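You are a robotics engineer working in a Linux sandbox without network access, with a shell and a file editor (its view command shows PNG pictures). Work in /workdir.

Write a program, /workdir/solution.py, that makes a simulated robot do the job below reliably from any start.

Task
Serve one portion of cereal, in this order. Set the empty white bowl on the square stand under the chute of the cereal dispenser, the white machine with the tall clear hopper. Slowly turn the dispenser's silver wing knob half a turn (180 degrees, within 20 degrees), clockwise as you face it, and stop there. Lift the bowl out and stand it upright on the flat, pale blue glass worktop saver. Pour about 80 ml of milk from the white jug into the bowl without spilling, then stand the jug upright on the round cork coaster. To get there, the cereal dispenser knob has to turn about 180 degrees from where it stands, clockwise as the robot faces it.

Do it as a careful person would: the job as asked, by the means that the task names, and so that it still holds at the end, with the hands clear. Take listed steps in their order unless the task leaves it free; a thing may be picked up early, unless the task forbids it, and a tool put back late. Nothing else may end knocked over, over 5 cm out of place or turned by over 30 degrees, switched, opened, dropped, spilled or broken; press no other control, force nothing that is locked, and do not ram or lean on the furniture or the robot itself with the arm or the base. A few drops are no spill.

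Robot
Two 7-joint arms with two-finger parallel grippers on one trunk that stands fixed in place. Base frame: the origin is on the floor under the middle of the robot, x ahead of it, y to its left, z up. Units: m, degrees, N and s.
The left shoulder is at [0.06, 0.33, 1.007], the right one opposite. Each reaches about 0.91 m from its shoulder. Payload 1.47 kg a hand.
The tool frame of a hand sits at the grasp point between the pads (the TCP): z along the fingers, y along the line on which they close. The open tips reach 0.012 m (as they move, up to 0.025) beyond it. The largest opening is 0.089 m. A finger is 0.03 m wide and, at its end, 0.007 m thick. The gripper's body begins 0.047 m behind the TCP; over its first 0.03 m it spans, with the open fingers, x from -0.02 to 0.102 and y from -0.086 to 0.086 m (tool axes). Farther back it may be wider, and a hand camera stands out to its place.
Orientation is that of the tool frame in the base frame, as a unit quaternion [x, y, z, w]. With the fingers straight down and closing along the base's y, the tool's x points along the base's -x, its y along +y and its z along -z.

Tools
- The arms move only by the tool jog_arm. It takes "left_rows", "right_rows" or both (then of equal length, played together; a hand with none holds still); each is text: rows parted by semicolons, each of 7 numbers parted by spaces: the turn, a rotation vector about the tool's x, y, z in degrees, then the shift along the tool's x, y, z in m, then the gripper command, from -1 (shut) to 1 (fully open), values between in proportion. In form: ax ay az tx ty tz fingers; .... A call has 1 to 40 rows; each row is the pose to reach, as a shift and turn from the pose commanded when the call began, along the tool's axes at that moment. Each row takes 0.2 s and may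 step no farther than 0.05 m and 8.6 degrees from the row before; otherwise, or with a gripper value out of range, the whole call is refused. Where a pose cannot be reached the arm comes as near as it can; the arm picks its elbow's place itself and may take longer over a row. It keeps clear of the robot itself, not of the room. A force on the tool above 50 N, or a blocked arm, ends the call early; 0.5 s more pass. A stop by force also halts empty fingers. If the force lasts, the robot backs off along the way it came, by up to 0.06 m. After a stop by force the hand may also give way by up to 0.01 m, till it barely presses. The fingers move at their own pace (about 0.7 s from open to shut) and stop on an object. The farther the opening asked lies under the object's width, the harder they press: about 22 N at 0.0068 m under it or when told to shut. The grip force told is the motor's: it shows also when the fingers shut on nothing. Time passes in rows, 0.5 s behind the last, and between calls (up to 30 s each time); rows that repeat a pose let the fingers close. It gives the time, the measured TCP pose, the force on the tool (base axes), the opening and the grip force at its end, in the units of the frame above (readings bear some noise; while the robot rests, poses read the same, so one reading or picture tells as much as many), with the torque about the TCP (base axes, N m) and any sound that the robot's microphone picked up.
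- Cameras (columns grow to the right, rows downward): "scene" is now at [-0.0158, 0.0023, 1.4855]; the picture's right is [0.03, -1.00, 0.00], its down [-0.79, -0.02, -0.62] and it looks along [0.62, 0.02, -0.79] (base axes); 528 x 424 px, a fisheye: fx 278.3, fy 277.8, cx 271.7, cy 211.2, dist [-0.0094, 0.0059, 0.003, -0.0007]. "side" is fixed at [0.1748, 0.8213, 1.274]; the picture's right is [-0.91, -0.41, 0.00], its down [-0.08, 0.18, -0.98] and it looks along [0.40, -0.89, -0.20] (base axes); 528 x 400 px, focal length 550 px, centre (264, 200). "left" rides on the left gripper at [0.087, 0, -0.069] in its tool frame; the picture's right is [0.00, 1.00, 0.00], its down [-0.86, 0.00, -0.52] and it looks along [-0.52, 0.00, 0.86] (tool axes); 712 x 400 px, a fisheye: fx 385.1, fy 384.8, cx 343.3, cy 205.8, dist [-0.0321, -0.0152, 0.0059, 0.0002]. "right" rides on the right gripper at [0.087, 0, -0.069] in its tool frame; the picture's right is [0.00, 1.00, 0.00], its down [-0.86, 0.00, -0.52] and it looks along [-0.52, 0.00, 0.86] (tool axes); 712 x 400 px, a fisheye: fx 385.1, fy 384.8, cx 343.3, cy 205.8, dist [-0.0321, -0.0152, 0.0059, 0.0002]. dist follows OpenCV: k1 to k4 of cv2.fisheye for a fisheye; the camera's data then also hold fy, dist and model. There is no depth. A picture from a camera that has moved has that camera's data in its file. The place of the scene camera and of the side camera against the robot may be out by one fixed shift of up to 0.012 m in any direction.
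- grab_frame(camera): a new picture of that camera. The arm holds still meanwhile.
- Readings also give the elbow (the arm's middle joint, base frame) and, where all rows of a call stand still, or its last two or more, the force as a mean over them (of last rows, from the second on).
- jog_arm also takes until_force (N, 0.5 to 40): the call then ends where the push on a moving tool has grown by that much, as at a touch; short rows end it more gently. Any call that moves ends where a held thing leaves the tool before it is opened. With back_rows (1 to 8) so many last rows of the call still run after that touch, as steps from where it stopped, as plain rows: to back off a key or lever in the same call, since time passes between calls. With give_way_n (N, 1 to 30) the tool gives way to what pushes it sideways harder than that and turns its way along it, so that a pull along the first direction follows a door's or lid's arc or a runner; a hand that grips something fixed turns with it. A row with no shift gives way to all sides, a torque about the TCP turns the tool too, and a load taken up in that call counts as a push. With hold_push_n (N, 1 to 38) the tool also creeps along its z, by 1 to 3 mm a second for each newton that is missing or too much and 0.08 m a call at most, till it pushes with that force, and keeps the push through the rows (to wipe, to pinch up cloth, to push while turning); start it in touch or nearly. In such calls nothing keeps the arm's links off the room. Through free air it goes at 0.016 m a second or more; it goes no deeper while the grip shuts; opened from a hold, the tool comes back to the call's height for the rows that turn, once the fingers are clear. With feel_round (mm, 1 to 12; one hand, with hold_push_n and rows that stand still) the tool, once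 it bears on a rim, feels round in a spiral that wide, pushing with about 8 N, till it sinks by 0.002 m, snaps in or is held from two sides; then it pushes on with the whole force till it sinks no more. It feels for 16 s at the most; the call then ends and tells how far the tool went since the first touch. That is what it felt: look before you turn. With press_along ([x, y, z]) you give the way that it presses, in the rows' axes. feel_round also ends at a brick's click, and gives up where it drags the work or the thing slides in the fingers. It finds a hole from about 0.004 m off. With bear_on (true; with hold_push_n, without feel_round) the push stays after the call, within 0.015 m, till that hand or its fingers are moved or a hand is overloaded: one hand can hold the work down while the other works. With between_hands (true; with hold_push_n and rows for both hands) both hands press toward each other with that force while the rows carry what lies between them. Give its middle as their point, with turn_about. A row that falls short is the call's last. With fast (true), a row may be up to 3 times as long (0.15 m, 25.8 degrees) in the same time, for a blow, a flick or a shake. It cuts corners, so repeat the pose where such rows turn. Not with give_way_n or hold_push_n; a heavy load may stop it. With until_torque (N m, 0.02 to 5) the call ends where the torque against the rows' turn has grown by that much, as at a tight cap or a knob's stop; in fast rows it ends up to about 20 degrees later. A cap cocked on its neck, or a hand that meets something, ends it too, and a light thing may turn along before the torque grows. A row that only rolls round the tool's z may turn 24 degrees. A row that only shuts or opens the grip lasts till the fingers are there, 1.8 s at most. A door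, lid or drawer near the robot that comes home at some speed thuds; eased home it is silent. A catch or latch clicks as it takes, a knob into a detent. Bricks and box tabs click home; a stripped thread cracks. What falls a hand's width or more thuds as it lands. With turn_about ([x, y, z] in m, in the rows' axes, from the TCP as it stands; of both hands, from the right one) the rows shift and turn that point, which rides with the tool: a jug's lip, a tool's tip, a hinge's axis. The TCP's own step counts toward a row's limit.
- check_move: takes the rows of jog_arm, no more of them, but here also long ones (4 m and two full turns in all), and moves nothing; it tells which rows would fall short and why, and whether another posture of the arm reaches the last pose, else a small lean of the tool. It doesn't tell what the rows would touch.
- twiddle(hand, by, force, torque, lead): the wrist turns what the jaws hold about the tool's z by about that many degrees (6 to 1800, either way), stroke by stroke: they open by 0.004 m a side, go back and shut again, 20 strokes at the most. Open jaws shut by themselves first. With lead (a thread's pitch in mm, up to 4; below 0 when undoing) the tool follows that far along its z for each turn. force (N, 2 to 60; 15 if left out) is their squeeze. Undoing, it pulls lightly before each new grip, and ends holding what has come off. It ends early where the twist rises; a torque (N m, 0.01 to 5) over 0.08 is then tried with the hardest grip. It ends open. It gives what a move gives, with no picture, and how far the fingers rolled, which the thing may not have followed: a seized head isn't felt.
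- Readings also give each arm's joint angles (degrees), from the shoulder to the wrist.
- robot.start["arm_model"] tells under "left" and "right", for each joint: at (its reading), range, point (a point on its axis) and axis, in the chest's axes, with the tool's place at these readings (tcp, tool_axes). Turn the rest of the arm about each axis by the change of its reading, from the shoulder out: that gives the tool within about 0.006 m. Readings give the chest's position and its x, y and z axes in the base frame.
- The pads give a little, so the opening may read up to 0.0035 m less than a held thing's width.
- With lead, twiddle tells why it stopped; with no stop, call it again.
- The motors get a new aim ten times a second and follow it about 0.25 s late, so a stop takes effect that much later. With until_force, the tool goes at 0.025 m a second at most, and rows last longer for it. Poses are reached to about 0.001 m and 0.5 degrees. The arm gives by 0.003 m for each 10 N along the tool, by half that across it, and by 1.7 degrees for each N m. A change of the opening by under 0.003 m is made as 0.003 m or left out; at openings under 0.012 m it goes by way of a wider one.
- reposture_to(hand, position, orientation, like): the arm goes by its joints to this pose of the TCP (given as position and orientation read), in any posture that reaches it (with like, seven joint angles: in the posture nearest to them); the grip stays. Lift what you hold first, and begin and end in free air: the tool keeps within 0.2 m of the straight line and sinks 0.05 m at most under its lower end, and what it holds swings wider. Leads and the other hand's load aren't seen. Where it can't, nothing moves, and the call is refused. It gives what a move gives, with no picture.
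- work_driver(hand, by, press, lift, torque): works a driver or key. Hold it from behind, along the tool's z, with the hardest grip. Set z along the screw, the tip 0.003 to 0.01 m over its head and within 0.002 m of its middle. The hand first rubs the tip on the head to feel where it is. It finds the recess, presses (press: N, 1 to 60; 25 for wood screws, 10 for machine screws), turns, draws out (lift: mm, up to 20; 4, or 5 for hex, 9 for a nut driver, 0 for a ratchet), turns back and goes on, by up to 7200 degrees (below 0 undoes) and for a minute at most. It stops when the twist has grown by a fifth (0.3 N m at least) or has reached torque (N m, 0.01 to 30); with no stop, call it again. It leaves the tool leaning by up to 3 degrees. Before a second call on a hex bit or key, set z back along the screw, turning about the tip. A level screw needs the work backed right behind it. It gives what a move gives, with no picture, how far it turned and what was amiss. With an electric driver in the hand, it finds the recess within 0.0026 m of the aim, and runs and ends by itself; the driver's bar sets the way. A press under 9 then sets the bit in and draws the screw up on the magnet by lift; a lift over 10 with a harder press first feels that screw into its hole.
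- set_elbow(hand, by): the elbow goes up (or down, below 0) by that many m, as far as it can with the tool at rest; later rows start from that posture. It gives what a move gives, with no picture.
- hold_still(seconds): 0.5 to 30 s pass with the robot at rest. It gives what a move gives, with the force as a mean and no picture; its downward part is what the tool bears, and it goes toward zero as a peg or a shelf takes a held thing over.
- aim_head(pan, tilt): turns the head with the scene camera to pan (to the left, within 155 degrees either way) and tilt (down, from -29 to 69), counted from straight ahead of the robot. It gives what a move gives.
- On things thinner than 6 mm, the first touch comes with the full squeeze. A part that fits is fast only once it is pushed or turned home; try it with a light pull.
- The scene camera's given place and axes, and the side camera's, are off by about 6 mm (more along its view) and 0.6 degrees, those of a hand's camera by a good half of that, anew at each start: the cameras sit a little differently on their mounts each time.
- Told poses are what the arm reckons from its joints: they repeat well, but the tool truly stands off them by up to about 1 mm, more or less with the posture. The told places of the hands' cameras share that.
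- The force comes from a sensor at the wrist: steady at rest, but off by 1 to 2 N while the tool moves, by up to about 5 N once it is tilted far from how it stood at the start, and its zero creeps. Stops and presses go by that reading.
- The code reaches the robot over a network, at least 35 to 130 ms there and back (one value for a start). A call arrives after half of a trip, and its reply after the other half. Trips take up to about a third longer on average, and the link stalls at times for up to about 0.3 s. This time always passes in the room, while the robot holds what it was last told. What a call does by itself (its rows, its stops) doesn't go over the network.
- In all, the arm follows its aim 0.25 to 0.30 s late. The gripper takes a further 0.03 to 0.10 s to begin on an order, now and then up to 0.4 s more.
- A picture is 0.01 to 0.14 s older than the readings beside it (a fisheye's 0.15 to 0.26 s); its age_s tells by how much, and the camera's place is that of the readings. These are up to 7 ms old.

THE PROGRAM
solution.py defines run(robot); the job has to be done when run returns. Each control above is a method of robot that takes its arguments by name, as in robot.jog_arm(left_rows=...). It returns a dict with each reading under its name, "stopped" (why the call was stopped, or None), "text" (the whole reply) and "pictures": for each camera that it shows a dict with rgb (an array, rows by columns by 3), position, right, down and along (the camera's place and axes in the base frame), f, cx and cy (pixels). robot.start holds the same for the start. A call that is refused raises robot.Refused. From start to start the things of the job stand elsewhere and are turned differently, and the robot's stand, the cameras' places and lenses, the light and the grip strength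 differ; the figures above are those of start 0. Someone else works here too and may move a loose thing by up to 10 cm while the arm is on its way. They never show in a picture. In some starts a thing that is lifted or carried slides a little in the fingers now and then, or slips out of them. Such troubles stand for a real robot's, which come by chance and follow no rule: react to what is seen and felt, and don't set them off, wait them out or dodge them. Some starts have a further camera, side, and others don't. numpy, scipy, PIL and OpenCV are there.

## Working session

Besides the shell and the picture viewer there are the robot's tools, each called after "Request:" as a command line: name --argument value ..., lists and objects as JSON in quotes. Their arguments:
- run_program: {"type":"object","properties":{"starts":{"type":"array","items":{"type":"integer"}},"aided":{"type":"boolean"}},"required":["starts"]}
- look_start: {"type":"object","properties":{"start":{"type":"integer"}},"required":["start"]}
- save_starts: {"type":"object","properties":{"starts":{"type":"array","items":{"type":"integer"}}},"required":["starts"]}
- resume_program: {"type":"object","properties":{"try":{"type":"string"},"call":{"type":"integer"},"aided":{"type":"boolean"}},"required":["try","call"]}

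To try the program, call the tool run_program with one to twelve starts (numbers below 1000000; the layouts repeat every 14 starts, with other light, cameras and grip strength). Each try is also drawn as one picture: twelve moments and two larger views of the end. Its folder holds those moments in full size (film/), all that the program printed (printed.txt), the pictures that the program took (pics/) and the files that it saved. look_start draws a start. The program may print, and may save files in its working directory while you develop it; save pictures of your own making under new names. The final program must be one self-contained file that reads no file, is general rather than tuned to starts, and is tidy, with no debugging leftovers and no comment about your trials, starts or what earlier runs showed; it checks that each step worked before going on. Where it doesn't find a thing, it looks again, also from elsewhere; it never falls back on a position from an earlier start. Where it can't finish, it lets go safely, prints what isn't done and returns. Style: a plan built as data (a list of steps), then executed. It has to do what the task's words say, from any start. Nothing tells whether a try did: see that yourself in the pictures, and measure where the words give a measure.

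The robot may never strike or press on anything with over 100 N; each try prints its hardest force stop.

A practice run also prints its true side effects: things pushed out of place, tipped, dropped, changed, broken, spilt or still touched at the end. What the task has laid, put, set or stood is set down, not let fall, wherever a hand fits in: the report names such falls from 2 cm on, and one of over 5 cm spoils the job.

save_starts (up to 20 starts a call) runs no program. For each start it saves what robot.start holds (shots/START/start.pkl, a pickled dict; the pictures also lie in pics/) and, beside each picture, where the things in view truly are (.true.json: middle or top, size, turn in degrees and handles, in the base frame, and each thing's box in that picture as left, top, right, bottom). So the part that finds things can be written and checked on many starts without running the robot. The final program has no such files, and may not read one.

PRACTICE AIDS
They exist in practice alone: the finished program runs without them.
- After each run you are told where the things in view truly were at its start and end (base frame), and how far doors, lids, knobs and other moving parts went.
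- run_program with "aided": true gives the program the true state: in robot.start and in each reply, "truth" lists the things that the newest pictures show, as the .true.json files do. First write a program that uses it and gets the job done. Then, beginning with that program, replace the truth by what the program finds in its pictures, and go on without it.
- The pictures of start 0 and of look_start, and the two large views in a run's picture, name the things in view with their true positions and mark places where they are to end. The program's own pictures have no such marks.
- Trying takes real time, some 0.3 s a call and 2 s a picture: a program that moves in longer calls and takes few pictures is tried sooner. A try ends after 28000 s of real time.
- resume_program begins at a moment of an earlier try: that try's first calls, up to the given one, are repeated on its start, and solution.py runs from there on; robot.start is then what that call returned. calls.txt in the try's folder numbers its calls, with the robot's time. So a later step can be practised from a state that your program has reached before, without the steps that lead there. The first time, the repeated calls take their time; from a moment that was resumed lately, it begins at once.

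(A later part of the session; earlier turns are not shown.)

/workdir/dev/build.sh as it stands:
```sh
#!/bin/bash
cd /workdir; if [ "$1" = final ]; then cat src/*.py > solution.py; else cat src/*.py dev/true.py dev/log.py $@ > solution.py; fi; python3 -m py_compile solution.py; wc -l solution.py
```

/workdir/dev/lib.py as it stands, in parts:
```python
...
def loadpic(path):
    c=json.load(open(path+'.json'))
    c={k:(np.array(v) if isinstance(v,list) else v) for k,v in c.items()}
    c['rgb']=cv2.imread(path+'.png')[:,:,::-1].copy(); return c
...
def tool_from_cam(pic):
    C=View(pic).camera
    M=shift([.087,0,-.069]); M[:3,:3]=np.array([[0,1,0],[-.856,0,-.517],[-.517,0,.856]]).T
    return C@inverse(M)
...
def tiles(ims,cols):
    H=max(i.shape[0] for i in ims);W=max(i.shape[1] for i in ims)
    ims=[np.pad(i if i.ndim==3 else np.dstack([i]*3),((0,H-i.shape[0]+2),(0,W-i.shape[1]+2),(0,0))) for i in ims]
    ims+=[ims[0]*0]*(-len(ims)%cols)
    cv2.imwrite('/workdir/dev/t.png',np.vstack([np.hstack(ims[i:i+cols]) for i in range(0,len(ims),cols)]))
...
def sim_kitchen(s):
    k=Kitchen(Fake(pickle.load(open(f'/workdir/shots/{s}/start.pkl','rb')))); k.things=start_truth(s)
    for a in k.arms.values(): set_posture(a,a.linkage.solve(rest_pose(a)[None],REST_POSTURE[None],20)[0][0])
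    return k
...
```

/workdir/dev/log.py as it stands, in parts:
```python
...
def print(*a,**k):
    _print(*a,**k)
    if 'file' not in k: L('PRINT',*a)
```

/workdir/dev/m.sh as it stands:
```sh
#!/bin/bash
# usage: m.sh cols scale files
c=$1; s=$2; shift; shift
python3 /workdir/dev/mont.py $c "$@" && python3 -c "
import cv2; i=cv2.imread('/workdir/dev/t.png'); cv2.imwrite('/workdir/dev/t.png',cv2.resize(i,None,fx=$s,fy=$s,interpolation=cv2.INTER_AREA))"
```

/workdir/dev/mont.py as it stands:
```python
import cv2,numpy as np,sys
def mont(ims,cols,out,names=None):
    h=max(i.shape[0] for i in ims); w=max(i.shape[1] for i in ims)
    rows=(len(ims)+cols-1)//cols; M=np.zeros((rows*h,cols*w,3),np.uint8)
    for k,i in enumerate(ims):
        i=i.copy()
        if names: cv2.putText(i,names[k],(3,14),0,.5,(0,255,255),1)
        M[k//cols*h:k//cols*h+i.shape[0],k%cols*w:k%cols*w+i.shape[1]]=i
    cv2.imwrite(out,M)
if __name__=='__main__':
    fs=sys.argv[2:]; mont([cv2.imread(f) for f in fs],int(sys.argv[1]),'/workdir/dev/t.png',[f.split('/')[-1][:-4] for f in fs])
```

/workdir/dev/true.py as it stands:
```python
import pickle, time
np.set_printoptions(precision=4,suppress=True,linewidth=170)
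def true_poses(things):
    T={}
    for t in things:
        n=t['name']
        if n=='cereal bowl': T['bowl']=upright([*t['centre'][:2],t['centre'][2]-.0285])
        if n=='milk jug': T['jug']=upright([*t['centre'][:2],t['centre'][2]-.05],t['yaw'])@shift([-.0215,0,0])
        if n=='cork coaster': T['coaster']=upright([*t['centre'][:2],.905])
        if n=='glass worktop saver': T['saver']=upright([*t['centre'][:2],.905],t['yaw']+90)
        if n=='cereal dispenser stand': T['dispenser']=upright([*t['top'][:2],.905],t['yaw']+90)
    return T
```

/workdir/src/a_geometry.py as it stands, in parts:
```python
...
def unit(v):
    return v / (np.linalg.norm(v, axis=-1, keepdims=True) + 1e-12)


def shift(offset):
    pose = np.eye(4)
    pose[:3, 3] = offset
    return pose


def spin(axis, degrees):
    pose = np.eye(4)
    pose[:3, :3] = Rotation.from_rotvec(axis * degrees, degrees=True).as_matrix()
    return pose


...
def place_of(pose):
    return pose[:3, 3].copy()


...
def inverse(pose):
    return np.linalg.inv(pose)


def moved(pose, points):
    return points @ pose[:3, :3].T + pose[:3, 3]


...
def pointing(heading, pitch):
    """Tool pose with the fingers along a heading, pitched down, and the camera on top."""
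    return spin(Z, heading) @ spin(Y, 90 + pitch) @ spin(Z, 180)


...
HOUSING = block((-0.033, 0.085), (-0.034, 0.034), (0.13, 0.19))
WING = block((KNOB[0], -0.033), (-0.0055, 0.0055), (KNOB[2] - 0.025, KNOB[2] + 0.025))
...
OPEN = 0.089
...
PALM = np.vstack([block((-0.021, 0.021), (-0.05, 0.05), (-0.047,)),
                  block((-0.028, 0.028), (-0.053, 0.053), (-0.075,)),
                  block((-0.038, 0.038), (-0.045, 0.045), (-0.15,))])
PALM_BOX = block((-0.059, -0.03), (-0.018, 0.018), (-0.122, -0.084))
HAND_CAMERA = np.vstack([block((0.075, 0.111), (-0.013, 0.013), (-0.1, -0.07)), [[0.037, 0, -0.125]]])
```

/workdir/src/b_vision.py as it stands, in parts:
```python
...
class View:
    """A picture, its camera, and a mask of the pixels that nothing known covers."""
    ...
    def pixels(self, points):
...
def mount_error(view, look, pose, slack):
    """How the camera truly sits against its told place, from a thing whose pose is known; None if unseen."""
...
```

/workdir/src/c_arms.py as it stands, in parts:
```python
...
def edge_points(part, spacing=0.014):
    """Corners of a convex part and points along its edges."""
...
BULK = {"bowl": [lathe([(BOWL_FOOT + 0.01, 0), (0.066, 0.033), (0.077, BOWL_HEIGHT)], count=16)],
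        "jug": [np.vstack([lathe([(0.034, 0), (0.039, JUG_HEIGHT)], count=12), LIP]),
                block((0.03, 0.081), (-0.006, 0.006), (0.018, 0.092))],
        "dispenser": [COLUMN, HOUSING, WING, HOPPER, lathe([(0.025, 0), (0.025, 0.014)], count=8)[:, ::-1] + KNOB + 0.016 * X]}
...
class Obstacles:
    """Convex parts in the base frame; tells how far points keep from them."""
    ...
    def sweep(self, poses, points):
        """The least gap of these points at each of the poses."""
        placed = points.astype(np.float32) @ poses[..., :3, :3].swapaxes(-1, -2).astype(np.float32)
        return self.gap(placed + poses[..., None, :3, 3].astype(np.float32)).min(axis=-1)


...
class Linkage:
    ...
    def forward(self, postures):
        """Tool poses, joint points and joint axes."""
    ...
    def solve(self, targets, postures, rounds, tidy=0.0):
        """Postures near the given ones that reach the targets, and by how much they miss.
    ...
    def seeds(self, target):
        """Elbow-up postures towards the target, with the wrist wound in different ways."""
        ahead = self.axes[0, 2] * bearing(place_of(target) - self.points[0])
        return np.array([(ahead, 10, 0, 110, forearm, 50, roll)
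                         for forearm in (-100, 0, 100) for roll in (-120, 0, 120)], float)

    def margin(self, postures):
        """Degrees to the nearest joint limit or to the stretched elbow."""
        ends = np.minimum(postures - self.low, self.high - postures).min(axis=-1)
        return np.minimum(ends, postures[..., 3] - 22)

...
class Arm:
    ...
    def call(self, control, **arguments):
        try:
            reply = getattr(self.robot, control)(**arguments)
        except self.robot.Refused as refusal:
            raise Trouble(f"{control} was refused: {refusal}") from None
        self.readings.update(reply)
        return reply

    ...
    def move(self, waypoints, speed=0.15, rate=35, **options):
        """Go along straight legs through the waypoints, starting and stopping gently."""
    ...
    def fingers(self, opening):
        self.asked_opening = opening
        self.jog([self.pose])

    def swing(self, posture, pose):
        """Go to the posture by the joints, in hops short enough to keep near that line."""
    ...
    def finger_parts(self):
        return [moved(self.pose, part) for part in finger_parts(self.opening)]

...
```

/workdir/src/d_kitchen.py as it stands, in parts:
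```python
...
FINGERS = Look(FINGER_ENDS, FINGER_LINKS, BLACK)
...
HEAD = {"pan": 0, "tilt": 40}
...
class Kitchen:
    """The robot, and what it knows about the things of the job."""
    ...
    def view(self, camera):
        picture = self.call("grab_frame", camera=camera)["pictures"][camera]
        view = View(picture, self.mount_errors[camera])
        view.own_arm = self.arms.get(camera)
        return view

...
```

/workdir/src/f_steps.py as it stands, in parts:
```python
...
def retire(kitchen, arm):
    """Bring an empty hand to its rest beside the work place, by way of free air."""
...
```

View /workdir/dev/t.png

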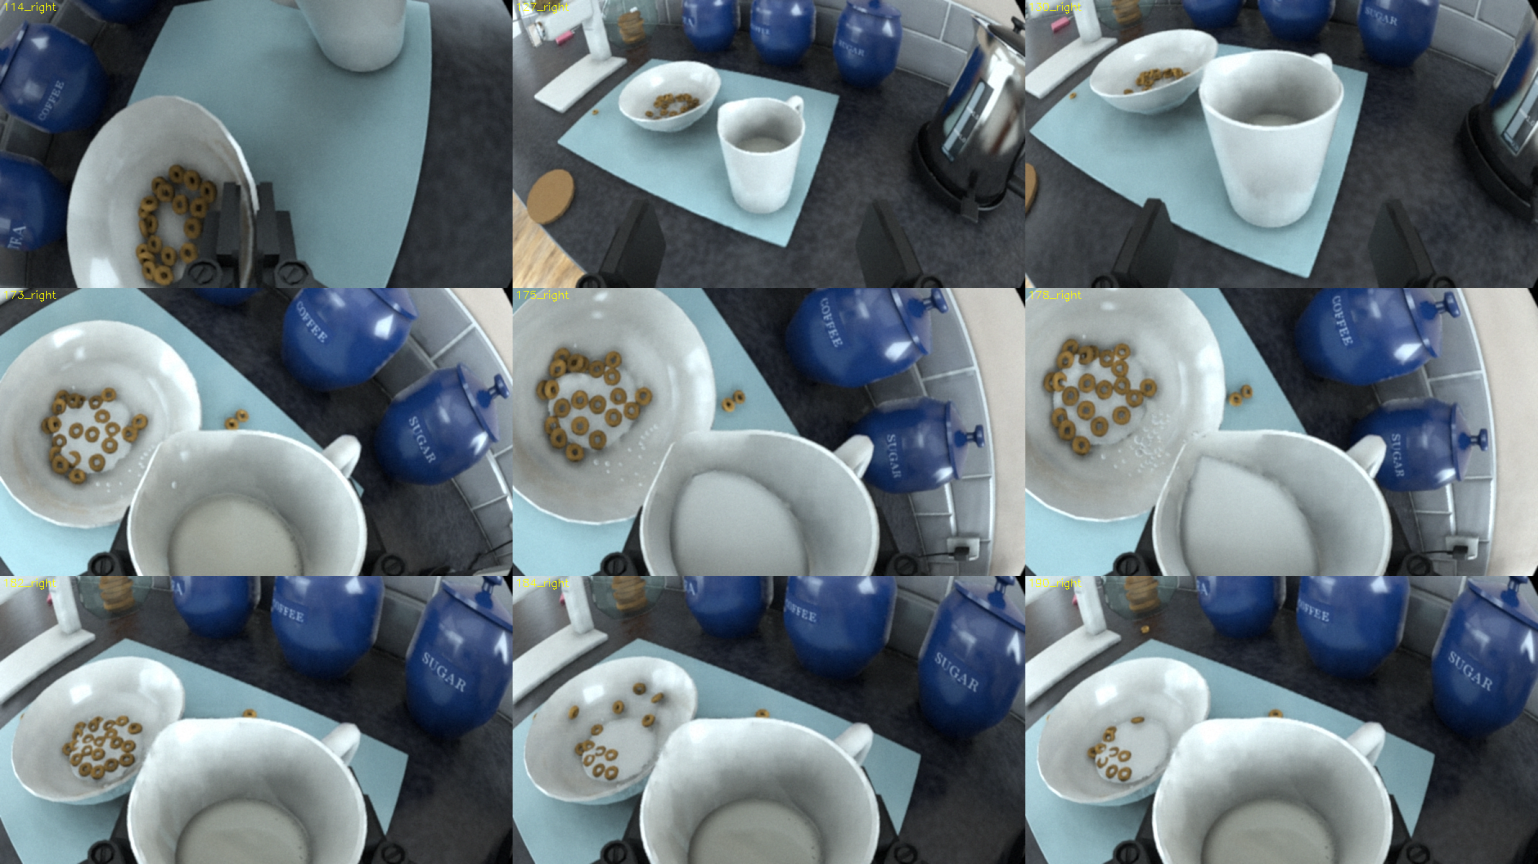

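```bash
cd /workdir && python3 - <<'E'
import json,glob
f=sorted(glob.glob('shots/0/**/*scene*.true.json',recursive=True))
for t in json.load(open(f[0])):
    if 'knob' in t['name'] or 'jug' in t['name'] or 'bowl' in t['name']: print(t)
E
for s in 1 2 3; do echo == $s; grep -n "MILK\|TIP\|WAY\|PRINT\|WING" runs/008_start$s/log.txt | cut -c1-150; done
```

```text
== 1
24:[14] WAY right jug c7 g0.0 eNone (54,70,up)>(-53,70,up) yaw-11 q[27, 1, 3, 100, 9, 61, -26]
41:[34] WAY right jug c7 g0.0 eNone (59,70,up)>(-54,69,up) yaw-11 q[24, 12, 9, 103, 10, 47, -32]
65:[60] WAY left bowl c21 g2.4 eNone (-52,37,up)>(-52,37,up) yaw60 q[-30, 16, -20, 94, 57, 89, -79]
82:[74] WAY left bowl c11 g2.4 eNone (-52,37,up)>(-61,34,up) yaw50 q[-24, 18, -13, 105, 62, 72, -84]
111:[101] WING_ANGLE 0.0 
115:[104] WING_ANGLE 0.0 
136:[134] WAY right bowl c27 g2.4 eNone (-18,37,up)>(-26,37,up) yaw-138 q[57, 16, -8, 97, -57, 58, 130]
155:[153] WAY right bowl c27 g2.4 eNone (-19,37,up)>(-47,32,up) yaw-158 q[48, 28, -10, 92, -61, 46, 132]
180:[178] WAY right jug c20 g0.0 e90 (24,15,up)>(80,15,up) yaw45 q[4, -24, -41, 143, 82, 47, -121]
193:[197] WAY right jug c20 g0.0 e90 (23,15,up)>(80,14,up) yaw45 q[14, 6, -38, 131, 114, 53, -137]
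196:[204] MILK_LEVEL 0.05575000000000005 
198:[205] MILK_LEVEL 0.05550000000000005 
199:[205] MEASURE_MILK 155.7932495838806 
209:[224] TIP_JUG 63.19026256415995 (90, 50.33995974053448, 63.540673623302894)
211:[225] MILK_LEVEL 0.031000000000000024 
213:[226] MILK_LEVEL 0.031000000000000024 
214:[226] MEASURE_MILK 77.63700587981147 
222:[226] WAY right jug c6 g0.0 eNone (35,14,up)>(80,14,up) yaw45 q[11, 21, -36, 116, 111, 66, -131]
241:[247] PRINT done: knob turned by 180 degrees, 78 ml of milk poured
== 2
23:[12] WAY right jug c4 g0.0 eNone (-23,70,up)>(-53,70,up) yaw-11 q[45, 7, 7, 89, -20, 79, 77]
41:[35] WAY right jug c3 g0.0 eNone (-24,70,up)>(-53,71,up) yaw-11 q[42, 11, 4, 101, -22, 62, 78]
66:[60] WAY left bowl c25 g2.4 eNone (-32,37,up)>(-52,37,up) yaw60 q[-10, 13, -13, 102, 65, 49, -57]
83:[76] WAY left bowl c13 g2.4 eNone (-32,37,up)>(-51,34,up) yaw60 q[-7, 28, -7, 94, 73, 39, -62]
112:[103] WING_ANGLE 0.0 
116:[106] WING_ANGLE 0.0 
137:[136] WAY right bowl c25 g2.4 eNone (-7,37,up)>(-46,37,up) yaw-158 q[-59, -48, 81, 126, 37, 20, 51]
155:[151] WAY right bowl c21 g2.4 eNone (-7,37,up)>(-46,34,up) yaw-158 q[-88, -46, 108, 116, 38, 7, 49]
179:[174] WAY right jug c17 g0.0 e90 (24,15,up)>(50,15,up) yaw15 q[-27, -4, -27, 128, 83, 71, -123]
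192:[192] WAY right jug c16 g0.0 e90 (24,15,up)>(51,14,up) yaw15 q[-18, 14, -19, 122, 103, 61, -133]
195:[197] MILK_LEVEL 0.05250000000000005 
197:[198] MILK_LEVEL 0.05250000000000005 
198:[198] MEASURE_MILK 145.8713338018002 
208:[217] TIP_JUG 65.23165211385559 (90, 52.20790131395051, 65.26583188179687)
210:[218] MILK_LEVEL 0.02675000000000002 
212:[219] MILK_LEVEL 0.02675000000000002 
213:[219] MEASURE_MILK 65.01062299897757 
221:[219] WAY right jug c4 g0.0 eNone (35,14,up)>(51,15,up) yaw15 q[-20, 26, -15, 105, 98, 69, -128]
240:[238] PRINT done: knob turned by 180 degrees, 81 ml of milk poured
== 3
23:[12] WAY right jug c5 g1.0 eNone (88,58,up)>(31,58,up) yaw-11 q[22, 8, 8, 95, 29, 62, -69]
40:[33] WAY right jug c3 g1.0 eNone (87,58,up)>(32,58,up) yaw-11 q[27, 17, 11, 98, 28, 47, -66]
63:[55] WAY left bowl c21 g2.4 eNone (-32,37,up)>(-52,37,up) yaw60 q[-25, 9, -12, 105, 62, 61, -65]
80:[72] WAY left bowl c11 g2.4 eNone (-32,37,up)>(-52,35,up) yaw60 q[-20, 21, -7, 103, 71, 49, -71]
109:[98] WING_ANGLE 0.0 
113:[100] WING_ANGLE 0.0 
134:[131] WAY right bowl c24 g2.4 eNone (-8,37,up)>(-26,37,up) yaw-138 q[46, 8, -2, 108, -62, 45, 125]
145:[146] PRINT stand the bowl on the saver: the right arm stopped in row 9 (right hand): the force on the tool changed by as much as was asked; the c
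156:[156] WAY right bowl c29 g2.4 eNone (-8,37,up)>(-26,37,up) yaw-138 q[47, 8, -3, 107, -62, 45, 125]
175:[174] WAY right bowl c26 g2.4 eNone (-8,37,up)>(-27,32,up) yaw-138 q[39, 25, -4, 98, -68, 35, 129]
201:[200] WAY right jug c19 g0.0 e90 (24,15,up)>(65,15,up) yaw30 q[4, -24, -41, 143, 82, 47, -121]
214:[219] WAY right jug c20 g0.0 e90 (24,15,up)>(64,15,up) yaw30 q[13, 7, -38, 131, 114, 54, -137]
217:[226] MILK_LEVEL 0.050750000000000045 
219:[227] MILK_LEVEL 0.050750000000000045 
220:[227] MEASURE_MILK 139.97070802694395 
230:[247] TIP_JUG 66.12980948209469 (90, 53.259526012158815, 66.32272262359967)
232:[248] MILK_LEVEL 0.02500000000000002 
234:[249] MILK_LEVEL 0.02500000000000002 
235:[249] MEASURE_MILK 59.662484851659 
243:[249] WAY right jug c4 g0.0 eNone (38,13,up)>(53,14,up) yaw15 q[8, 23, -35, 114, 108, 70, -130]
262:[268] PRINT done: knob turned by 180 degrees, 80 ml of milk pouredTraceback (most recent call last):
  File "<stdin>", line 4, in <module>
TypeError: string indices must be integers, not 'str'
```

```bash
cd /workdir && python3 - <<'E'
import json,glob
f=sorted(glob.glob('shots/0/**/*scene*.true.json',recursive=True))
d=json.load(open(f[0])); print(d.keys())
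for t in d['things']:
    if 'knob' in t['name'] or 'jug' in t['name'] or 'bowl' in t['name']: print(t)
E
sed -n '116,150p' runs/008_start3/log.txt | grep -v "spot \(saver\|coaster\|jug\)" | cut -c1-170; cd runs; ../dev/m.sh 3 0.72 $(for s in 1 2 3; do ls 008_start$s/pics/*right.png | tail -6 | head -3; done)
```

```text
dict_keys(['time_s', 'things'])
{'name': 'cereal bowl', 'centre': [0.741, 0.258, 0.933], 'size': [0.15, 0.15, 0.057], 'yaw': -176.0, 'tilt': 0, 'foot_top_z': [0.905, 0.962], 'box': [177, 118, 222, 149]}
{'name': 'cereal dispenser knob', 'centre': [0.662, 0.02, 1.064], 'handles': [[0.653, 0.02, 1.064]], 'moves': 'turns', 'axis': [1.0, 0.0, 0.0], 'pivot': [0.673, 0.02, 1.064], 'now': 0.0, 'shut_open': [0.0, 360.0], 'box': [262, 105, 278, 125]}
{'name': 'milk jug', 'centre': [0.523, 0.021, 0.955], 'size': [0.119, 0.076, 0.1], 'yaw': -39.0, 'tilt': 0, 'foot_top_z': [0.905, 1.005], 'box': [247, 156, 282, 201]}
[107]    #69 jog l [0.637, 0.07, 1.065] q [29, 6, 5, 124, -134, 51, 147] F [-0.3, -0.6, -0.2] w 0.012  
[114]    #70 jog l [0.638, 0.069, 1.064] q [31, 7, 3, 124, -134, 51, 57] F [0.1, -2.5, -0.1] w 0.012  
[121]    #71 jog l [0.638, 0.07, 1.064] q [33, 7, 0, 124, -134, 50, -33] F [-0.3, 1.4, -2.3] w 0.012  
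[124]    #73 jog l [0.638, 0.07, 1.067] q [33, 6, 0, 124, -134, 50, -33] F [-0.1, 0.1, -0.1] w 0.0356  
[126]    #74 jog l [0.557, 0.07, 1.066] q [37, -5, 4, 138, -128, 56, -35] F [0.3, -0.1, 0.1] w 0.0356  
[128]    #75 rep l [0.478, 0.481, 1.083] q [2, -25, -5, 135, -52, 58, -43] F [0.1, 0.0, -0.5] w 0.0356  
[131]    #76 rep l [0.36, 0.55, 1.2] q [-30, -45, -15, 132, 22, 60, -50] F [-0.2, -0.1, -0.4] w 0.0356  
[131]  #77 scene spot dispenser True sup0.96 seen0.59 n1 err(2,0,1,0d) [0.706, 0.07, 0.906]
[131]  #77 scene spot bowl True sup0.93 seen0.41 n1 err(0,-2,1) [0.702, 0.07, 0.917]
[131] STEP turn the knob half a turn True
[131]  #78 scene spot dispenser True sup0.96 seen0.59 n1 err(2,0,1,0d) [0.706, 0.07, 0.906]
[131]  #78 scene spot bowl True sup0.93 seen0.41 n1 err(0,-2,1) [0.702, 0.07, 0.917]
[131] WAY right bowl c24 g2.4 eNone (-8,37,up)>(-26,37,up) yaw-138 q[46, 8, -2, 108, -62, 45, 125]
[134]    #79 jog r [0.36, -0.55, 1.2] q [-30, -45, -15, 132, 22, 60, -50] F [0.5, -0.3, -0.4] w 0.0227  
[136]    #80 rep r [0.486, -0.471, 1.147] q [-6, -27, -10, 124, -6, 55, 8] F [0.4, -0.2, -0.5] w 0.0227  
[138]    #81 rep r [0.595, -0.279, 1.113] q [18, -10, -5, 116, -33, 50, 66] F [0.3, -0.8, 0.3] w 0.0227  
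[141]    #82 rep r [0.579, 0.02, 1.066] q [43, 8, 1, 108, -63, 45, 125] F [0.4, -0.3, -0.4] w 0.0227  
[141]  #83 right spot bowl True sup0.99 seen0.55 n1 err(0,-2,1) [0.702, 0.07, 0.917]
[141]  #83 right spot dispenser True sup0.97 seen0.63 n1 err(1,-2,1,-0d) [0.705, 0.068, 0.906]
[143]    #84 jog r [0.627, 0.013, 0.997] q [40, 18, -2, 105, -70, 38, 132] F [0.4, -0.4, -0.5] w 0.0227  
[143]  #85 right spot bowl True sup0.99 seen0.53 n1 err(1,-0,-1) [0.703, 0.072, 0.916]
[143]  #85 right spot dispenser True sup0.96 seen0.48 n1 err(1,-2,1,-0d) [0.705, 0.068, 0.906]
[146]    #86 jog r [0.647, 0.014, 0.981] q [40, 22, -3, 101, -71, 36, 132] F [0.3, -0.6, -0.7] w 0.0227 stopped in row 9 (right hand): the force on the tool changed by as
[146] PRINT stand the bowl on the saver: the right arm stopped in row 9 (right hand): the force on the tool changed by as much as was asked; the commanded pose now lies o
[147]    #87 jog r [0.648, 0.014, 0.982] q [40, 22, -3, 101, -71, 36, 132] F [0.5, -0.2, -0.2] w 0.0227  
[150]    #88 jog r [0.601, 0.02, 1.018] q [42, 14, 0, 107, -68, 41, 131] F [0.7, -0.3, -0.5] w 0.0227  
[152]    #89 rep r [0.612, -0.291, 1.092] q [24, -6, -11, 115, -38, 48, 70] F [0.7, 0.1, -0.2] w 0.0227  
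[154]    #90 rep r [0.492, -0.483, 1.138] q [-7, -25, -10, 123, -7, 54, 10] F [0.4, -0.5, -0.5] w 0.0227  
[156]    #91 rep r [0.36, -0.55, 1.2] q [-30, -44, -15, 131, 22, 60, -50] F [0.7, -0.1, -0.6] w 0.0227  
```

View /workdir/dev/t.png

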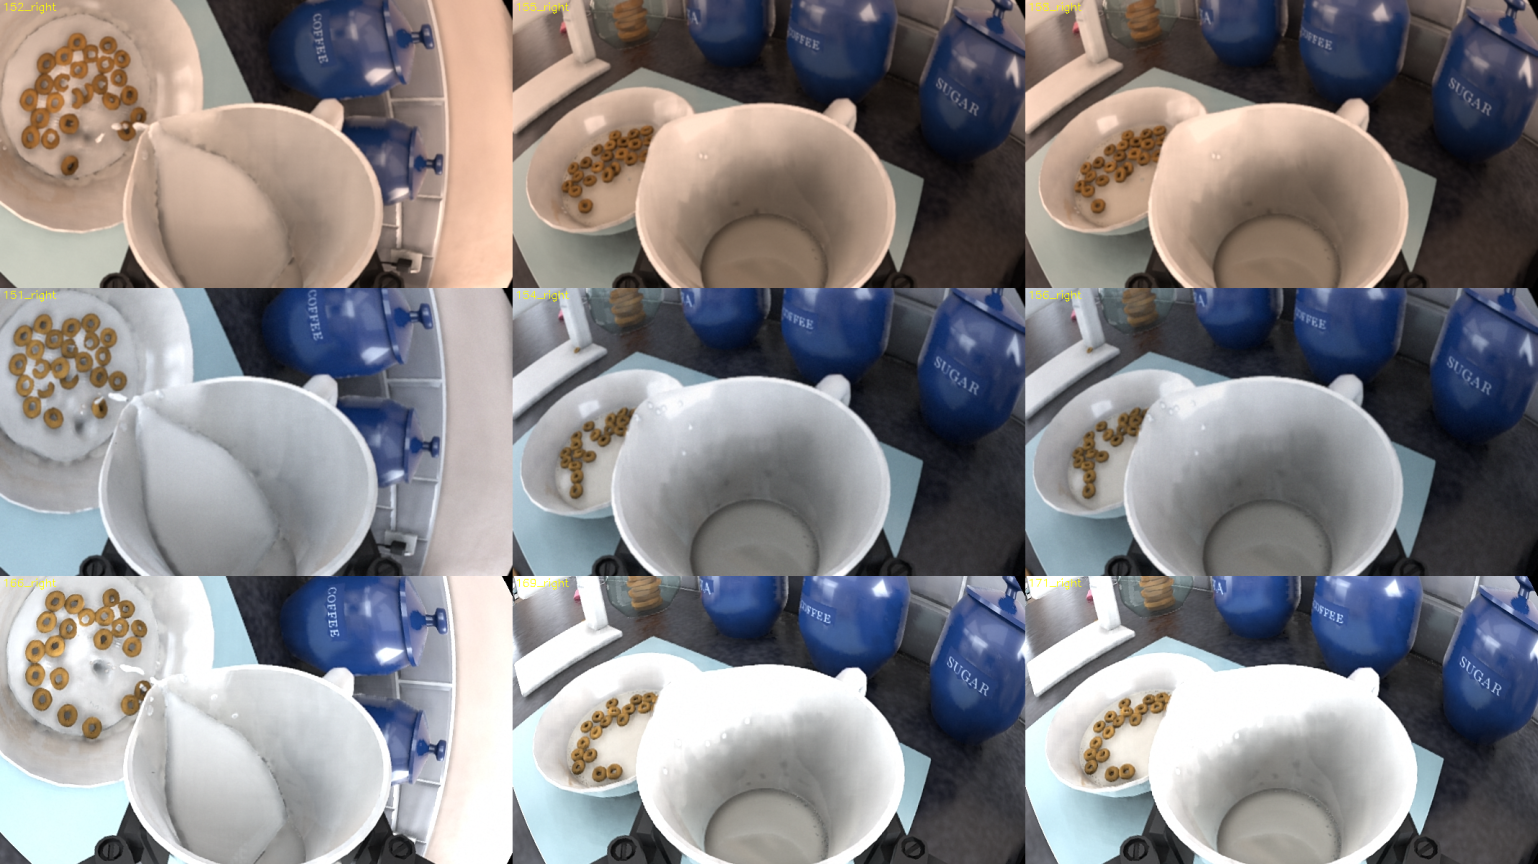

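```bash
cd /workdir && cat dev/lib.py | head -80; cat dev/t17.py; cat runs/008_start3/pics/*.json | head -0; ls runs/008_start3/pics | grep png | sed -n '30,48p' | tr '\n' ' '
```

```text
import glob,json,pickle,sys,time,os
for f in sorted(glob.glob('/workdir/src/*.py')): exec(compile(open(f).read(),f,'exec'))
np.set_printoptions(precision=4,suppress=True,linewidth=170)
from mont import mont
def loadpic(path):
    c=json.load(open(path+'.json'))
    c={k:(np.array(v) if isinstance(v,list) else v) for k,v in c.items()}
    c['rgb']=cv2.imread(path+'.png')[:,:,::-1].copy(); return c
def true_poses(things):
    T={}
    for t in things:
        n=t['name']
        if n=='cereal bowl': T['bowl']=upright([*t['centre'][:2],t['centre'][2]-.0285])
        if n=='milk jug': T['jug']=upright([*t['centre'][:2],t['centre'][2]-.05],t['yaw'])@shift([-.0215,0,0])
        if n=='cork coaster': T['coaster']=upright([*t['centre'][:2],.905])
        if n=='glass worktop saver': T['saver']=upright([*t['centre'][:2],.905],t['yaw']+90)
        if n=='cereal dispenser stand': T['dispenser']=upright([*t['top'][:2],.905],t['yaw']+90)
    return T
def start_truth(s):
    L=[]
    for f in glob.glob(f'/workdir/shots/{s%14}/pics/*.true.json')+glob.glob(f'/workdir/shots/{s%14+14}/pics/*.true.json'): L+=json.load(open(f))['things']
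    return true_poses(L)
def tool_from_cam(pic):
    C=View(pic).camera
    M=shift([.087,0,-.069]); M[:3,:3]=np.array([[0,1,0],[-.856,0,-.517],[-.517,0,.856]]).T
    return C@inverse(M)
def draw(pic,view,items,s=2,crop=None):
    im=cv2.resize(pic['rgb'][:,:,::-1],None,fx=s,fy=s,interpolation=cv2.INTER_CUBIC)
    allp=[]
    for look,pose in items:
        p,n=view.outline(look.parts,pose,blockers=look.blockers); uv=view.pixels(p); fr=view.is_free(uv); allp.append(uv)
        for a,f in zip((uv+.5)*s-.5,fr): cv2.circle(im,tuple(np.round(a*8).astype(int).tolist()),8,(0,0,255) if f else (255,128,0),-1,cv2.LINE_AA,3)
    if crop:
        a=np.vstack(allp); lo=np.maximum(a.min(0)-crop,0)*s; hi=(a.max(0)+crop)*s
        im=im[int(lo[1]):int(hi[1]),int(lo[0]):int(hi[0])]
    return im
def calibrate0(pic,tool):
    view=View(pic); own=inverse(view.camera)@tool; view.camera=np.eye(4)
    look=Look([moved(own,p) for p in FINGER_ENDS],[moved(own,p) for p in FINGER_LINKS],BLACK)
    return inverse(fit(view,look,np.eye(4),(.0022,.0022,.004,.25,.25,.25)).pose)
def tiles(ims,cols):
    H=max(i.shape[0] for i in ims);W=max(i.shape[1] for i in ims)
    ims=[np.pad(i if i.ndim==3 else np.dstack([i]*3),((0,H-i.shape[0]+2),(0,W-i.shape[1]+2),(0,0))) for i in ims]
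    ims+=[ims[0]*0]*(-len(ims)%cols)
    cv2.imwrite('/workdir/dev/t.png',np.vstack([np.hstack(ims[i:i+cols]) for i in range(0,len(ims),cols)]))
class Fake:
    class Refused(Exception): pass
    def __init__(s,start): s.start=start
def offline(d):
    k=Kitchen(Fake(d['readings'])); return k
def oview(k,d):
    v=View(d['pic'],k.mount_errors[d['cam']]); v.own_arm=k.arms.get(d['cam']); k.arms['left'].readings.update(d['readings']); return v
def set_posture(arm,q):
    T=arm.linkage.forward(np.array(q,float)[None])[0][0]
    arm.readings.update({f'{arm.side}_position':place_of(T),f'{arm.side}_orientation':Rotation.from_matrix(T[:3,:3]).as_quat(),f'{arm.side}_joint angles':list(q)})
def sim_kitchen(s):
    k=Kitchen(Fake(pickle.load(open(f'/workdir/shots/{s}/start.pkl','rb')))); k.things=start_truth(s)
    for a in k.arms.values(): set_posture(a,a.linkage.solve(rest_pose(a)[None],REST_POSTURE[None],20)[0][0])
    return k
def describe(w):
    G=w.grip.tool; a,b=w.path[0]@G,w.path[-1]@G
    f=lambda T:f"({bearing(T[:3,2]):.0f},{np.degrees(-np.arcsin(T[2,2])):.0f},{'up' if T[2,0]>.2 else 'dn' if T[2,0]<-.2 else 'lv'})"
    return f"c{w.cost:.0f} g{w.grip.cost:.1f} e{w.errand} {f(a)}>{f(b)} yaw{yaw_of(w.path[-1]):.0f} q{w.posture.round().astype(int).tolist()}"
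from lib import *
O={n:Obstacles([p]) for n,p in zip(['col','hous','wing','hop','disc'],BULK['dispenser'])}
for sweep in (-18,-35,-50):
  for side in (90,-90):
    g=rim_grip(sweep,side); row=[]
    for az in (70,80,90,100,110,120,130,140):
        T=upright((-.004,0,STAND_TOP),az)@g.tool; P=np.array([T,shift(LIFT*Z)@T,T@shift(-.025*Z),T@shift(-.05*Z)])
        gs={n:o.sweep(P,hand_points(.024)).min() for n,o in O.items()}; n=min(gs,key=gs.get); row.append(f"{az}:{gs[n]*1000:.0f}{n[:3]}")
    print(sweep,side,'cam x %.2f'%T[0,0],' '.join(row))
094_scene.png 100_right.png 102_right.png 111_scene.png 117_right.png 119_right.png 123_right.png 125_scene.png 127_right.png 128_scene.png 130_right.png 140_scene.png 141_scene.png 144_right.png 147_right.png 151_right.png 155_right.png 157_right.png 158_right.png 
```

```bash
cd /workdir && cat > dev/t18.py <<'E'
from lib import *
k=sim_kitchen(3); arm=k.arms['right']
q=[40, 22, -3, 101, -71, 36, 132]
T=arm.linkage.forward(np.array(q,float)[None])[0][0]; print(T)
p=loadpic('runs/008_start3/pics/102_right'); T=tool_from_cam(p); print(T)
T[:3,3]=[0.647, 0.014, 0.981]
D=k.things['dispenser']
for n,part in zip(['col','hous','wing','hop','disc'],BULK['dispenser']):
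    O=Obstacles([moved(D,part)])
    print(n,{pn:round(float(O.sweep(T,edge_points(pp,0.003)))*1000,1) for pn,pp in [('palm',PALM),('box',PALM_BOX),('cam',HAND_CAMERA)]+[(f'f{i}',f) for i,f in enumerate(finger_parts(.023))]})
print(moved(inverse(T)@D,WING)*1000)
print(moved(inverse(T)@D,HOUSING)*1000)
E
python3 dev/t18.py; ls runs/008_start3/pics | grep side; ls runs/00[2-6]*/pics/*side.png
```

```text
[[ 0.4133 -0.4337  0.8007  0.6481]
 [-0.6163 -0.7805 -0.1046  0.0165]
 [ 0.6704 -0.4503 -0.5898  0.9836]
 [ 0.      0.      0.      1.    ]]
[[ 0.412  -0.4421  0.7967  0.6268]
 [-0.6264 -0.7724 -0.1046  0.0138]
 [ 0.6617 -0.456  -0.5952  0.9967]
 [ 0.      0.      0.      1.    ]]
col {'palm': 120.0, 'box': 120.0, 'cam': 120.0, 'f0': 120.0, 'f1': 120.0, 'f2': 120.0, 'f3': 109.4, 'f4': 117.1, 'f5': 120.0}
hous {'palm': 31.7, 'box': 96.3, 'cam': 49.9, 'f0': 39.9, 'f1': 45.6, 'f2': 40.5, 'f3': 26.2, 'f4': 25.6, 'f5': 18.1}
wing {'palm': 11.5, 'box': 70.3, 'cam': 66.3, 'f0': 56.5, 'f1': 57.0, 'f2': 51.2, 'f3': 37.4, 'f4': 29.2, 'f5': 6.1}
hop {'palm': 72.4, 'box': 120.0, 'cam': 82.5, 'f0': 120.0, 'f1': 120.0, 'f2': 120.0, 'f3': 94.7, 'f4': 90.4, 'f5': 71.8}
disc {'palm': 21.7, 'box': 86.3, 'cam': 56.1, 'f0': 69.5, 'f1': 70.8, 'f2': 62.4, 'f3': 46.8, 'f4': 37.4, 'f5': 16.1}
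[[   6.3285  -65.0135  -40.6016]
 [  39.4119  -87.8143  -70.3617]
 [  -0.5625  -73.51    -41.7524]
 [  32.5209  -96.3108  -71.5125]
 [  17.0413  -76.5076  -19.886 ]
 [  50.1247  -99.3084  -49.6461]
 [  10.1503  -85.004   -21.0368]
 [  43.2337 -107.8049  -50.7969]]
[[  32.2487  -52.6699  -14.5236]
 [  71.9488  -80.0308  -50.2357]
 [ -10.3505 -105.1936  -21.6376]
 [  29.3496 -132.5546  -57.3497]
 [  80.8684 -104.8354   79.4933]
 [ 120.5684 -132.1963   43.7812]
 [  38.2691 -157.3591   72.3793]
 [  77.9692 -184.7201   36.6672]]
000_side.json
000_side.png
runs/002_start0/pics/000_side.png
runs/002_start0/pics/013_side.png
runs/002_start0/pics/025_side.png
runs/003_start0/pics/000_side.png
runs/003_start0/pics/004_side.png
runs/003_start0/pics/006_side.png
runs/003_start0/pics/008_side.png
runs/003_start0/pics/011_side.png
runs/004_start0/pics/000_side.png
runs/004_start0/pics/041_side.png
runs/004_start0/pics/043_side.png
runs/004_start0/pics/065_side.png
runs/004_start0/pics/067_side.png
runs/004_start0/pics/070_side.png
runs/004_start0/pics/072_side.png
runs/005_start0/pics/123_side.png
runs/006_start0/pics/126_side.png
```

```bash
cd /workdir && cat > dev/e7.py <<'E'
def run(robot):
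    k=Kitchen(robot); k.call("aim_head", **HEAD)
    l,r=k.arms['left'],k.arms['right']
    for arm in (l,r):
        retire(k,arm); arm.fingers(OPEN)
        e=mount_error(k.view(arm.side), FINGERS, arm.pose, (0.0025, 0.0025, 0.004, 0.25, 0.25, 0.25)); k.mount_errors[arm.side]=e
    def go(arm,T):
        q,m=arm.linkage.solve(np.tile(T,(9,1,1)),arm.linkage.seeds(T),30,tidy=.1)
        c=np.where(m<.002,np.abs(q-arm.posture).max(1)-np.minimum(arm.linkage.margin(q),25)*5,1e9); arm.swing(q[c.argmin()],T)
    data=[]
    R=shift((0.36,-0.0,1.08))@pointing(70,10)
    go(r,R)
    M=shift([.087,0,-.069])
    Lp=pointing(-70,56); cam=place_of(R@shift((0.23,0,-0.045))); Lp[:3,3]=cam-Lp[:3,:3]@M[:3,3]
    go(l,Lp)
    def snap():
        pic=k.call('grab_frame',camera='left')['pictures']['left']
        data.append(dict(pic=pic,tool=r.pose,opening=r.opening,err=k.mount_errors['left']))
    for o in (0.089,0.07,0.036,0.023,0.016,0.0):
        r.fingers(o); r.call('hold_still',seconds=.5); snap()
    r.fingers(0.02)
    for roll in (30,60,90,135,180):
        r.move([R@spin(Z,roll)]); r.call('hold_still',seconds=.5); snap()
    pickle.dump(data,open('data.pkl','wb'))
E
dev/build.sh dev/e7.py
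```

```text
1537 solution.py
```

Request:
run_program --starts '[3]' --aided true

```text
start 3: the program ran to its end; ended at 49 s after 46 calls; force stops 0; side effects: none; picture: runs/009_start3/film.png
truly, at the start (base frame, m): cereal bowl middle [0.675, 0.434, 0.933], turned -34.0 degrees; cereal dispenser stand top [0.705, 0.07, 0.916], turned -90.0 degrees; cereal dispenser knob middle [0.662, 0.07, 1.064], turned to 0.0 degrees (shut 0.0, open 360.0); glass worktop saver middle [0.71, -0.28, 0.907], turned -88.0 degrees; milk jug middle [0.537, 0.124, 0.955], turned 45.0 degrees; cork coaster middle [0.5, -0.303, 0.908], turned -8.0 degrees
truly, at the end (base frame, m): cereal bowl middle [0.675, 0.434, 0.933], turned -34.0 degrees; cereal dispenser stand top [0.705, 0.07, 0.916], turned -90.0 degrees; cereal dispenser knob middle [0.662, 0.07, 1.064], turned to 0.0 degrees (shut 0.0, open 360.0); glass worktop saver middle [0.71, -0.28, 0.907], turned -88.0 degrees; milk jug middle [0.537, 0.124, 0.955], turned 45.0 degrees; cork coaster middle [0.5, -0.303, 0.908], turned -8.0 degrees; cereal dispenser middle [0.72, 0.07, 1.1], turned -90.0 degrees
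truly, parts that move: cereal dispenser knob turns from 0 (shut) to 360 (open) degrees: 0 at the start, 0 to 0 on the way, 0 at the end; kettle switch turns from 0 (shut) to 14 (open) degrees: 0 at the start, 0 to 0 on the way, 0 at the end
```

```bash
cd /workdir && cat > dev/t19.py <<'E'
from lib import *
D=pickle.load(open('runs/009_start3/data.pkl','rb'))
ims=[]
for d in [D[i] for i in map(int,sys.argv[1:])]:
    v=View(d['pic'],d['err']); T=d['tool']
    eye=moved(inverse(T),v.camera[:3,3]); 
    # rectify onto the plane through the tool axis facing the camera
    n=unit(eye*(1,1,0)); a=np.cross(Z,n)
    s=4000; ys=np.arange(-.1,.1,1/s); zs=np.arange(.035,-.13,-1/s)
    P=ys[None,:,None]*a+zs[:,None,None]*Z
    uv=v.pixels(moved(T,P)).astype(np.float32)
    im=cv2.remap(d['pic']['rgb'][:,:,::-1].copy(),uv[...,0],uv[...,1],cv2.INTER_CUBIC)
    im=(255*(im/255.)**.6).astype(np.uint8)
    for part in finger_parts(d['opening'])+[PALM,HAND_CAMERA]:
        t=(eye@n)/((eye-part)@n); Q=eye+(part-eye)*t[:,None]
        q=np.c_[(Q@a+.1)*s,(.035-Q[:,2])*s].astype(np.int32)
        cv2.polylines(im,[cv2.convexHull(q)],True,(0,0,255),1)
    for y in np.arange(-.1,.1,.01):
        for z in np.arange(.03,-.13,-.01): cv2.circle(im,(int((y+.1)*s),int((.035-z)*s)),1,(0,255,0),-1)
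    cv2.putText(im,f"{d['opening']} eye {eye.round(3)}",(5,20),0,.6,(0,255,255),1)
    ims.append(im)
tiles(ims,2)
E
python3 dev/t19.py 0 3 4 5
```

```text
(no output)
```

View /workdir/dev/t.png

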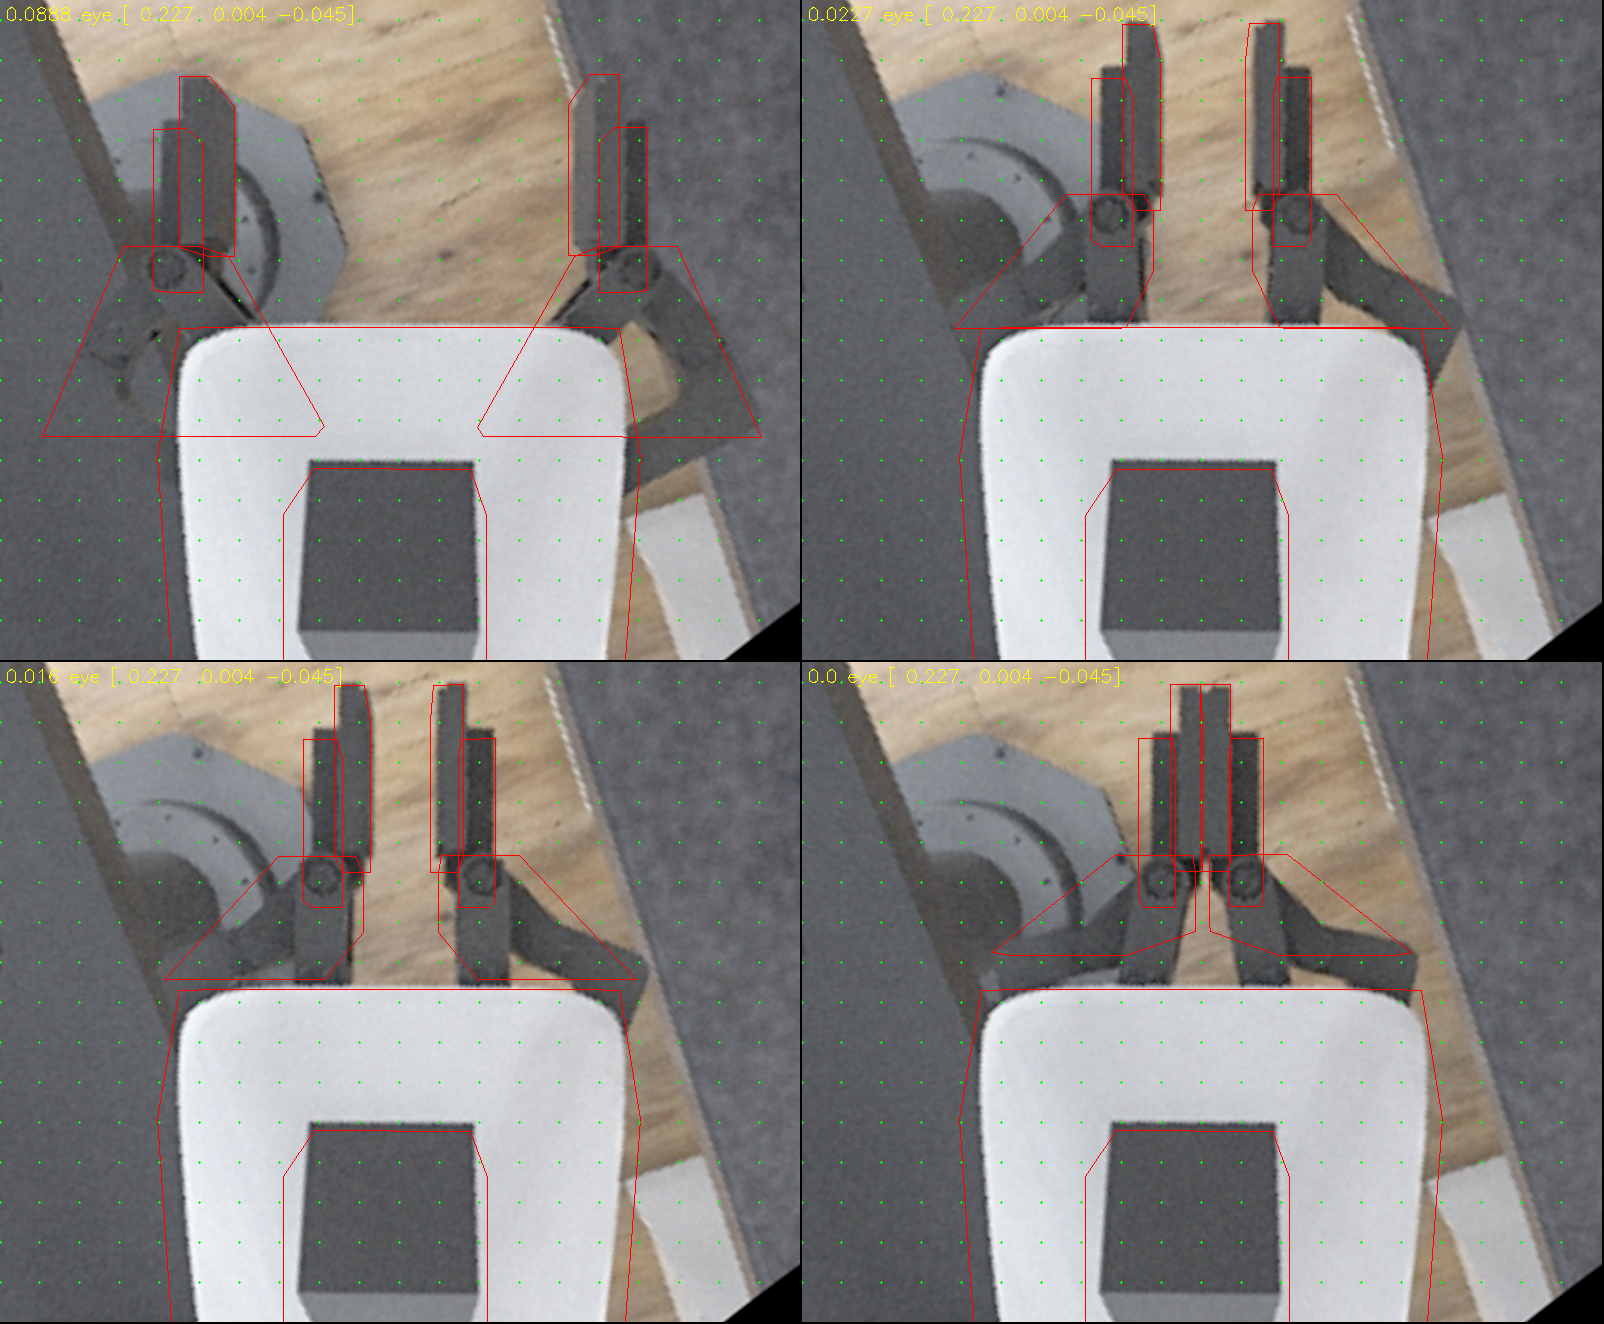

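```bash
cd /workdir && python3 dev/t19.py 7 8 9 10
```

```text
(no output)
```

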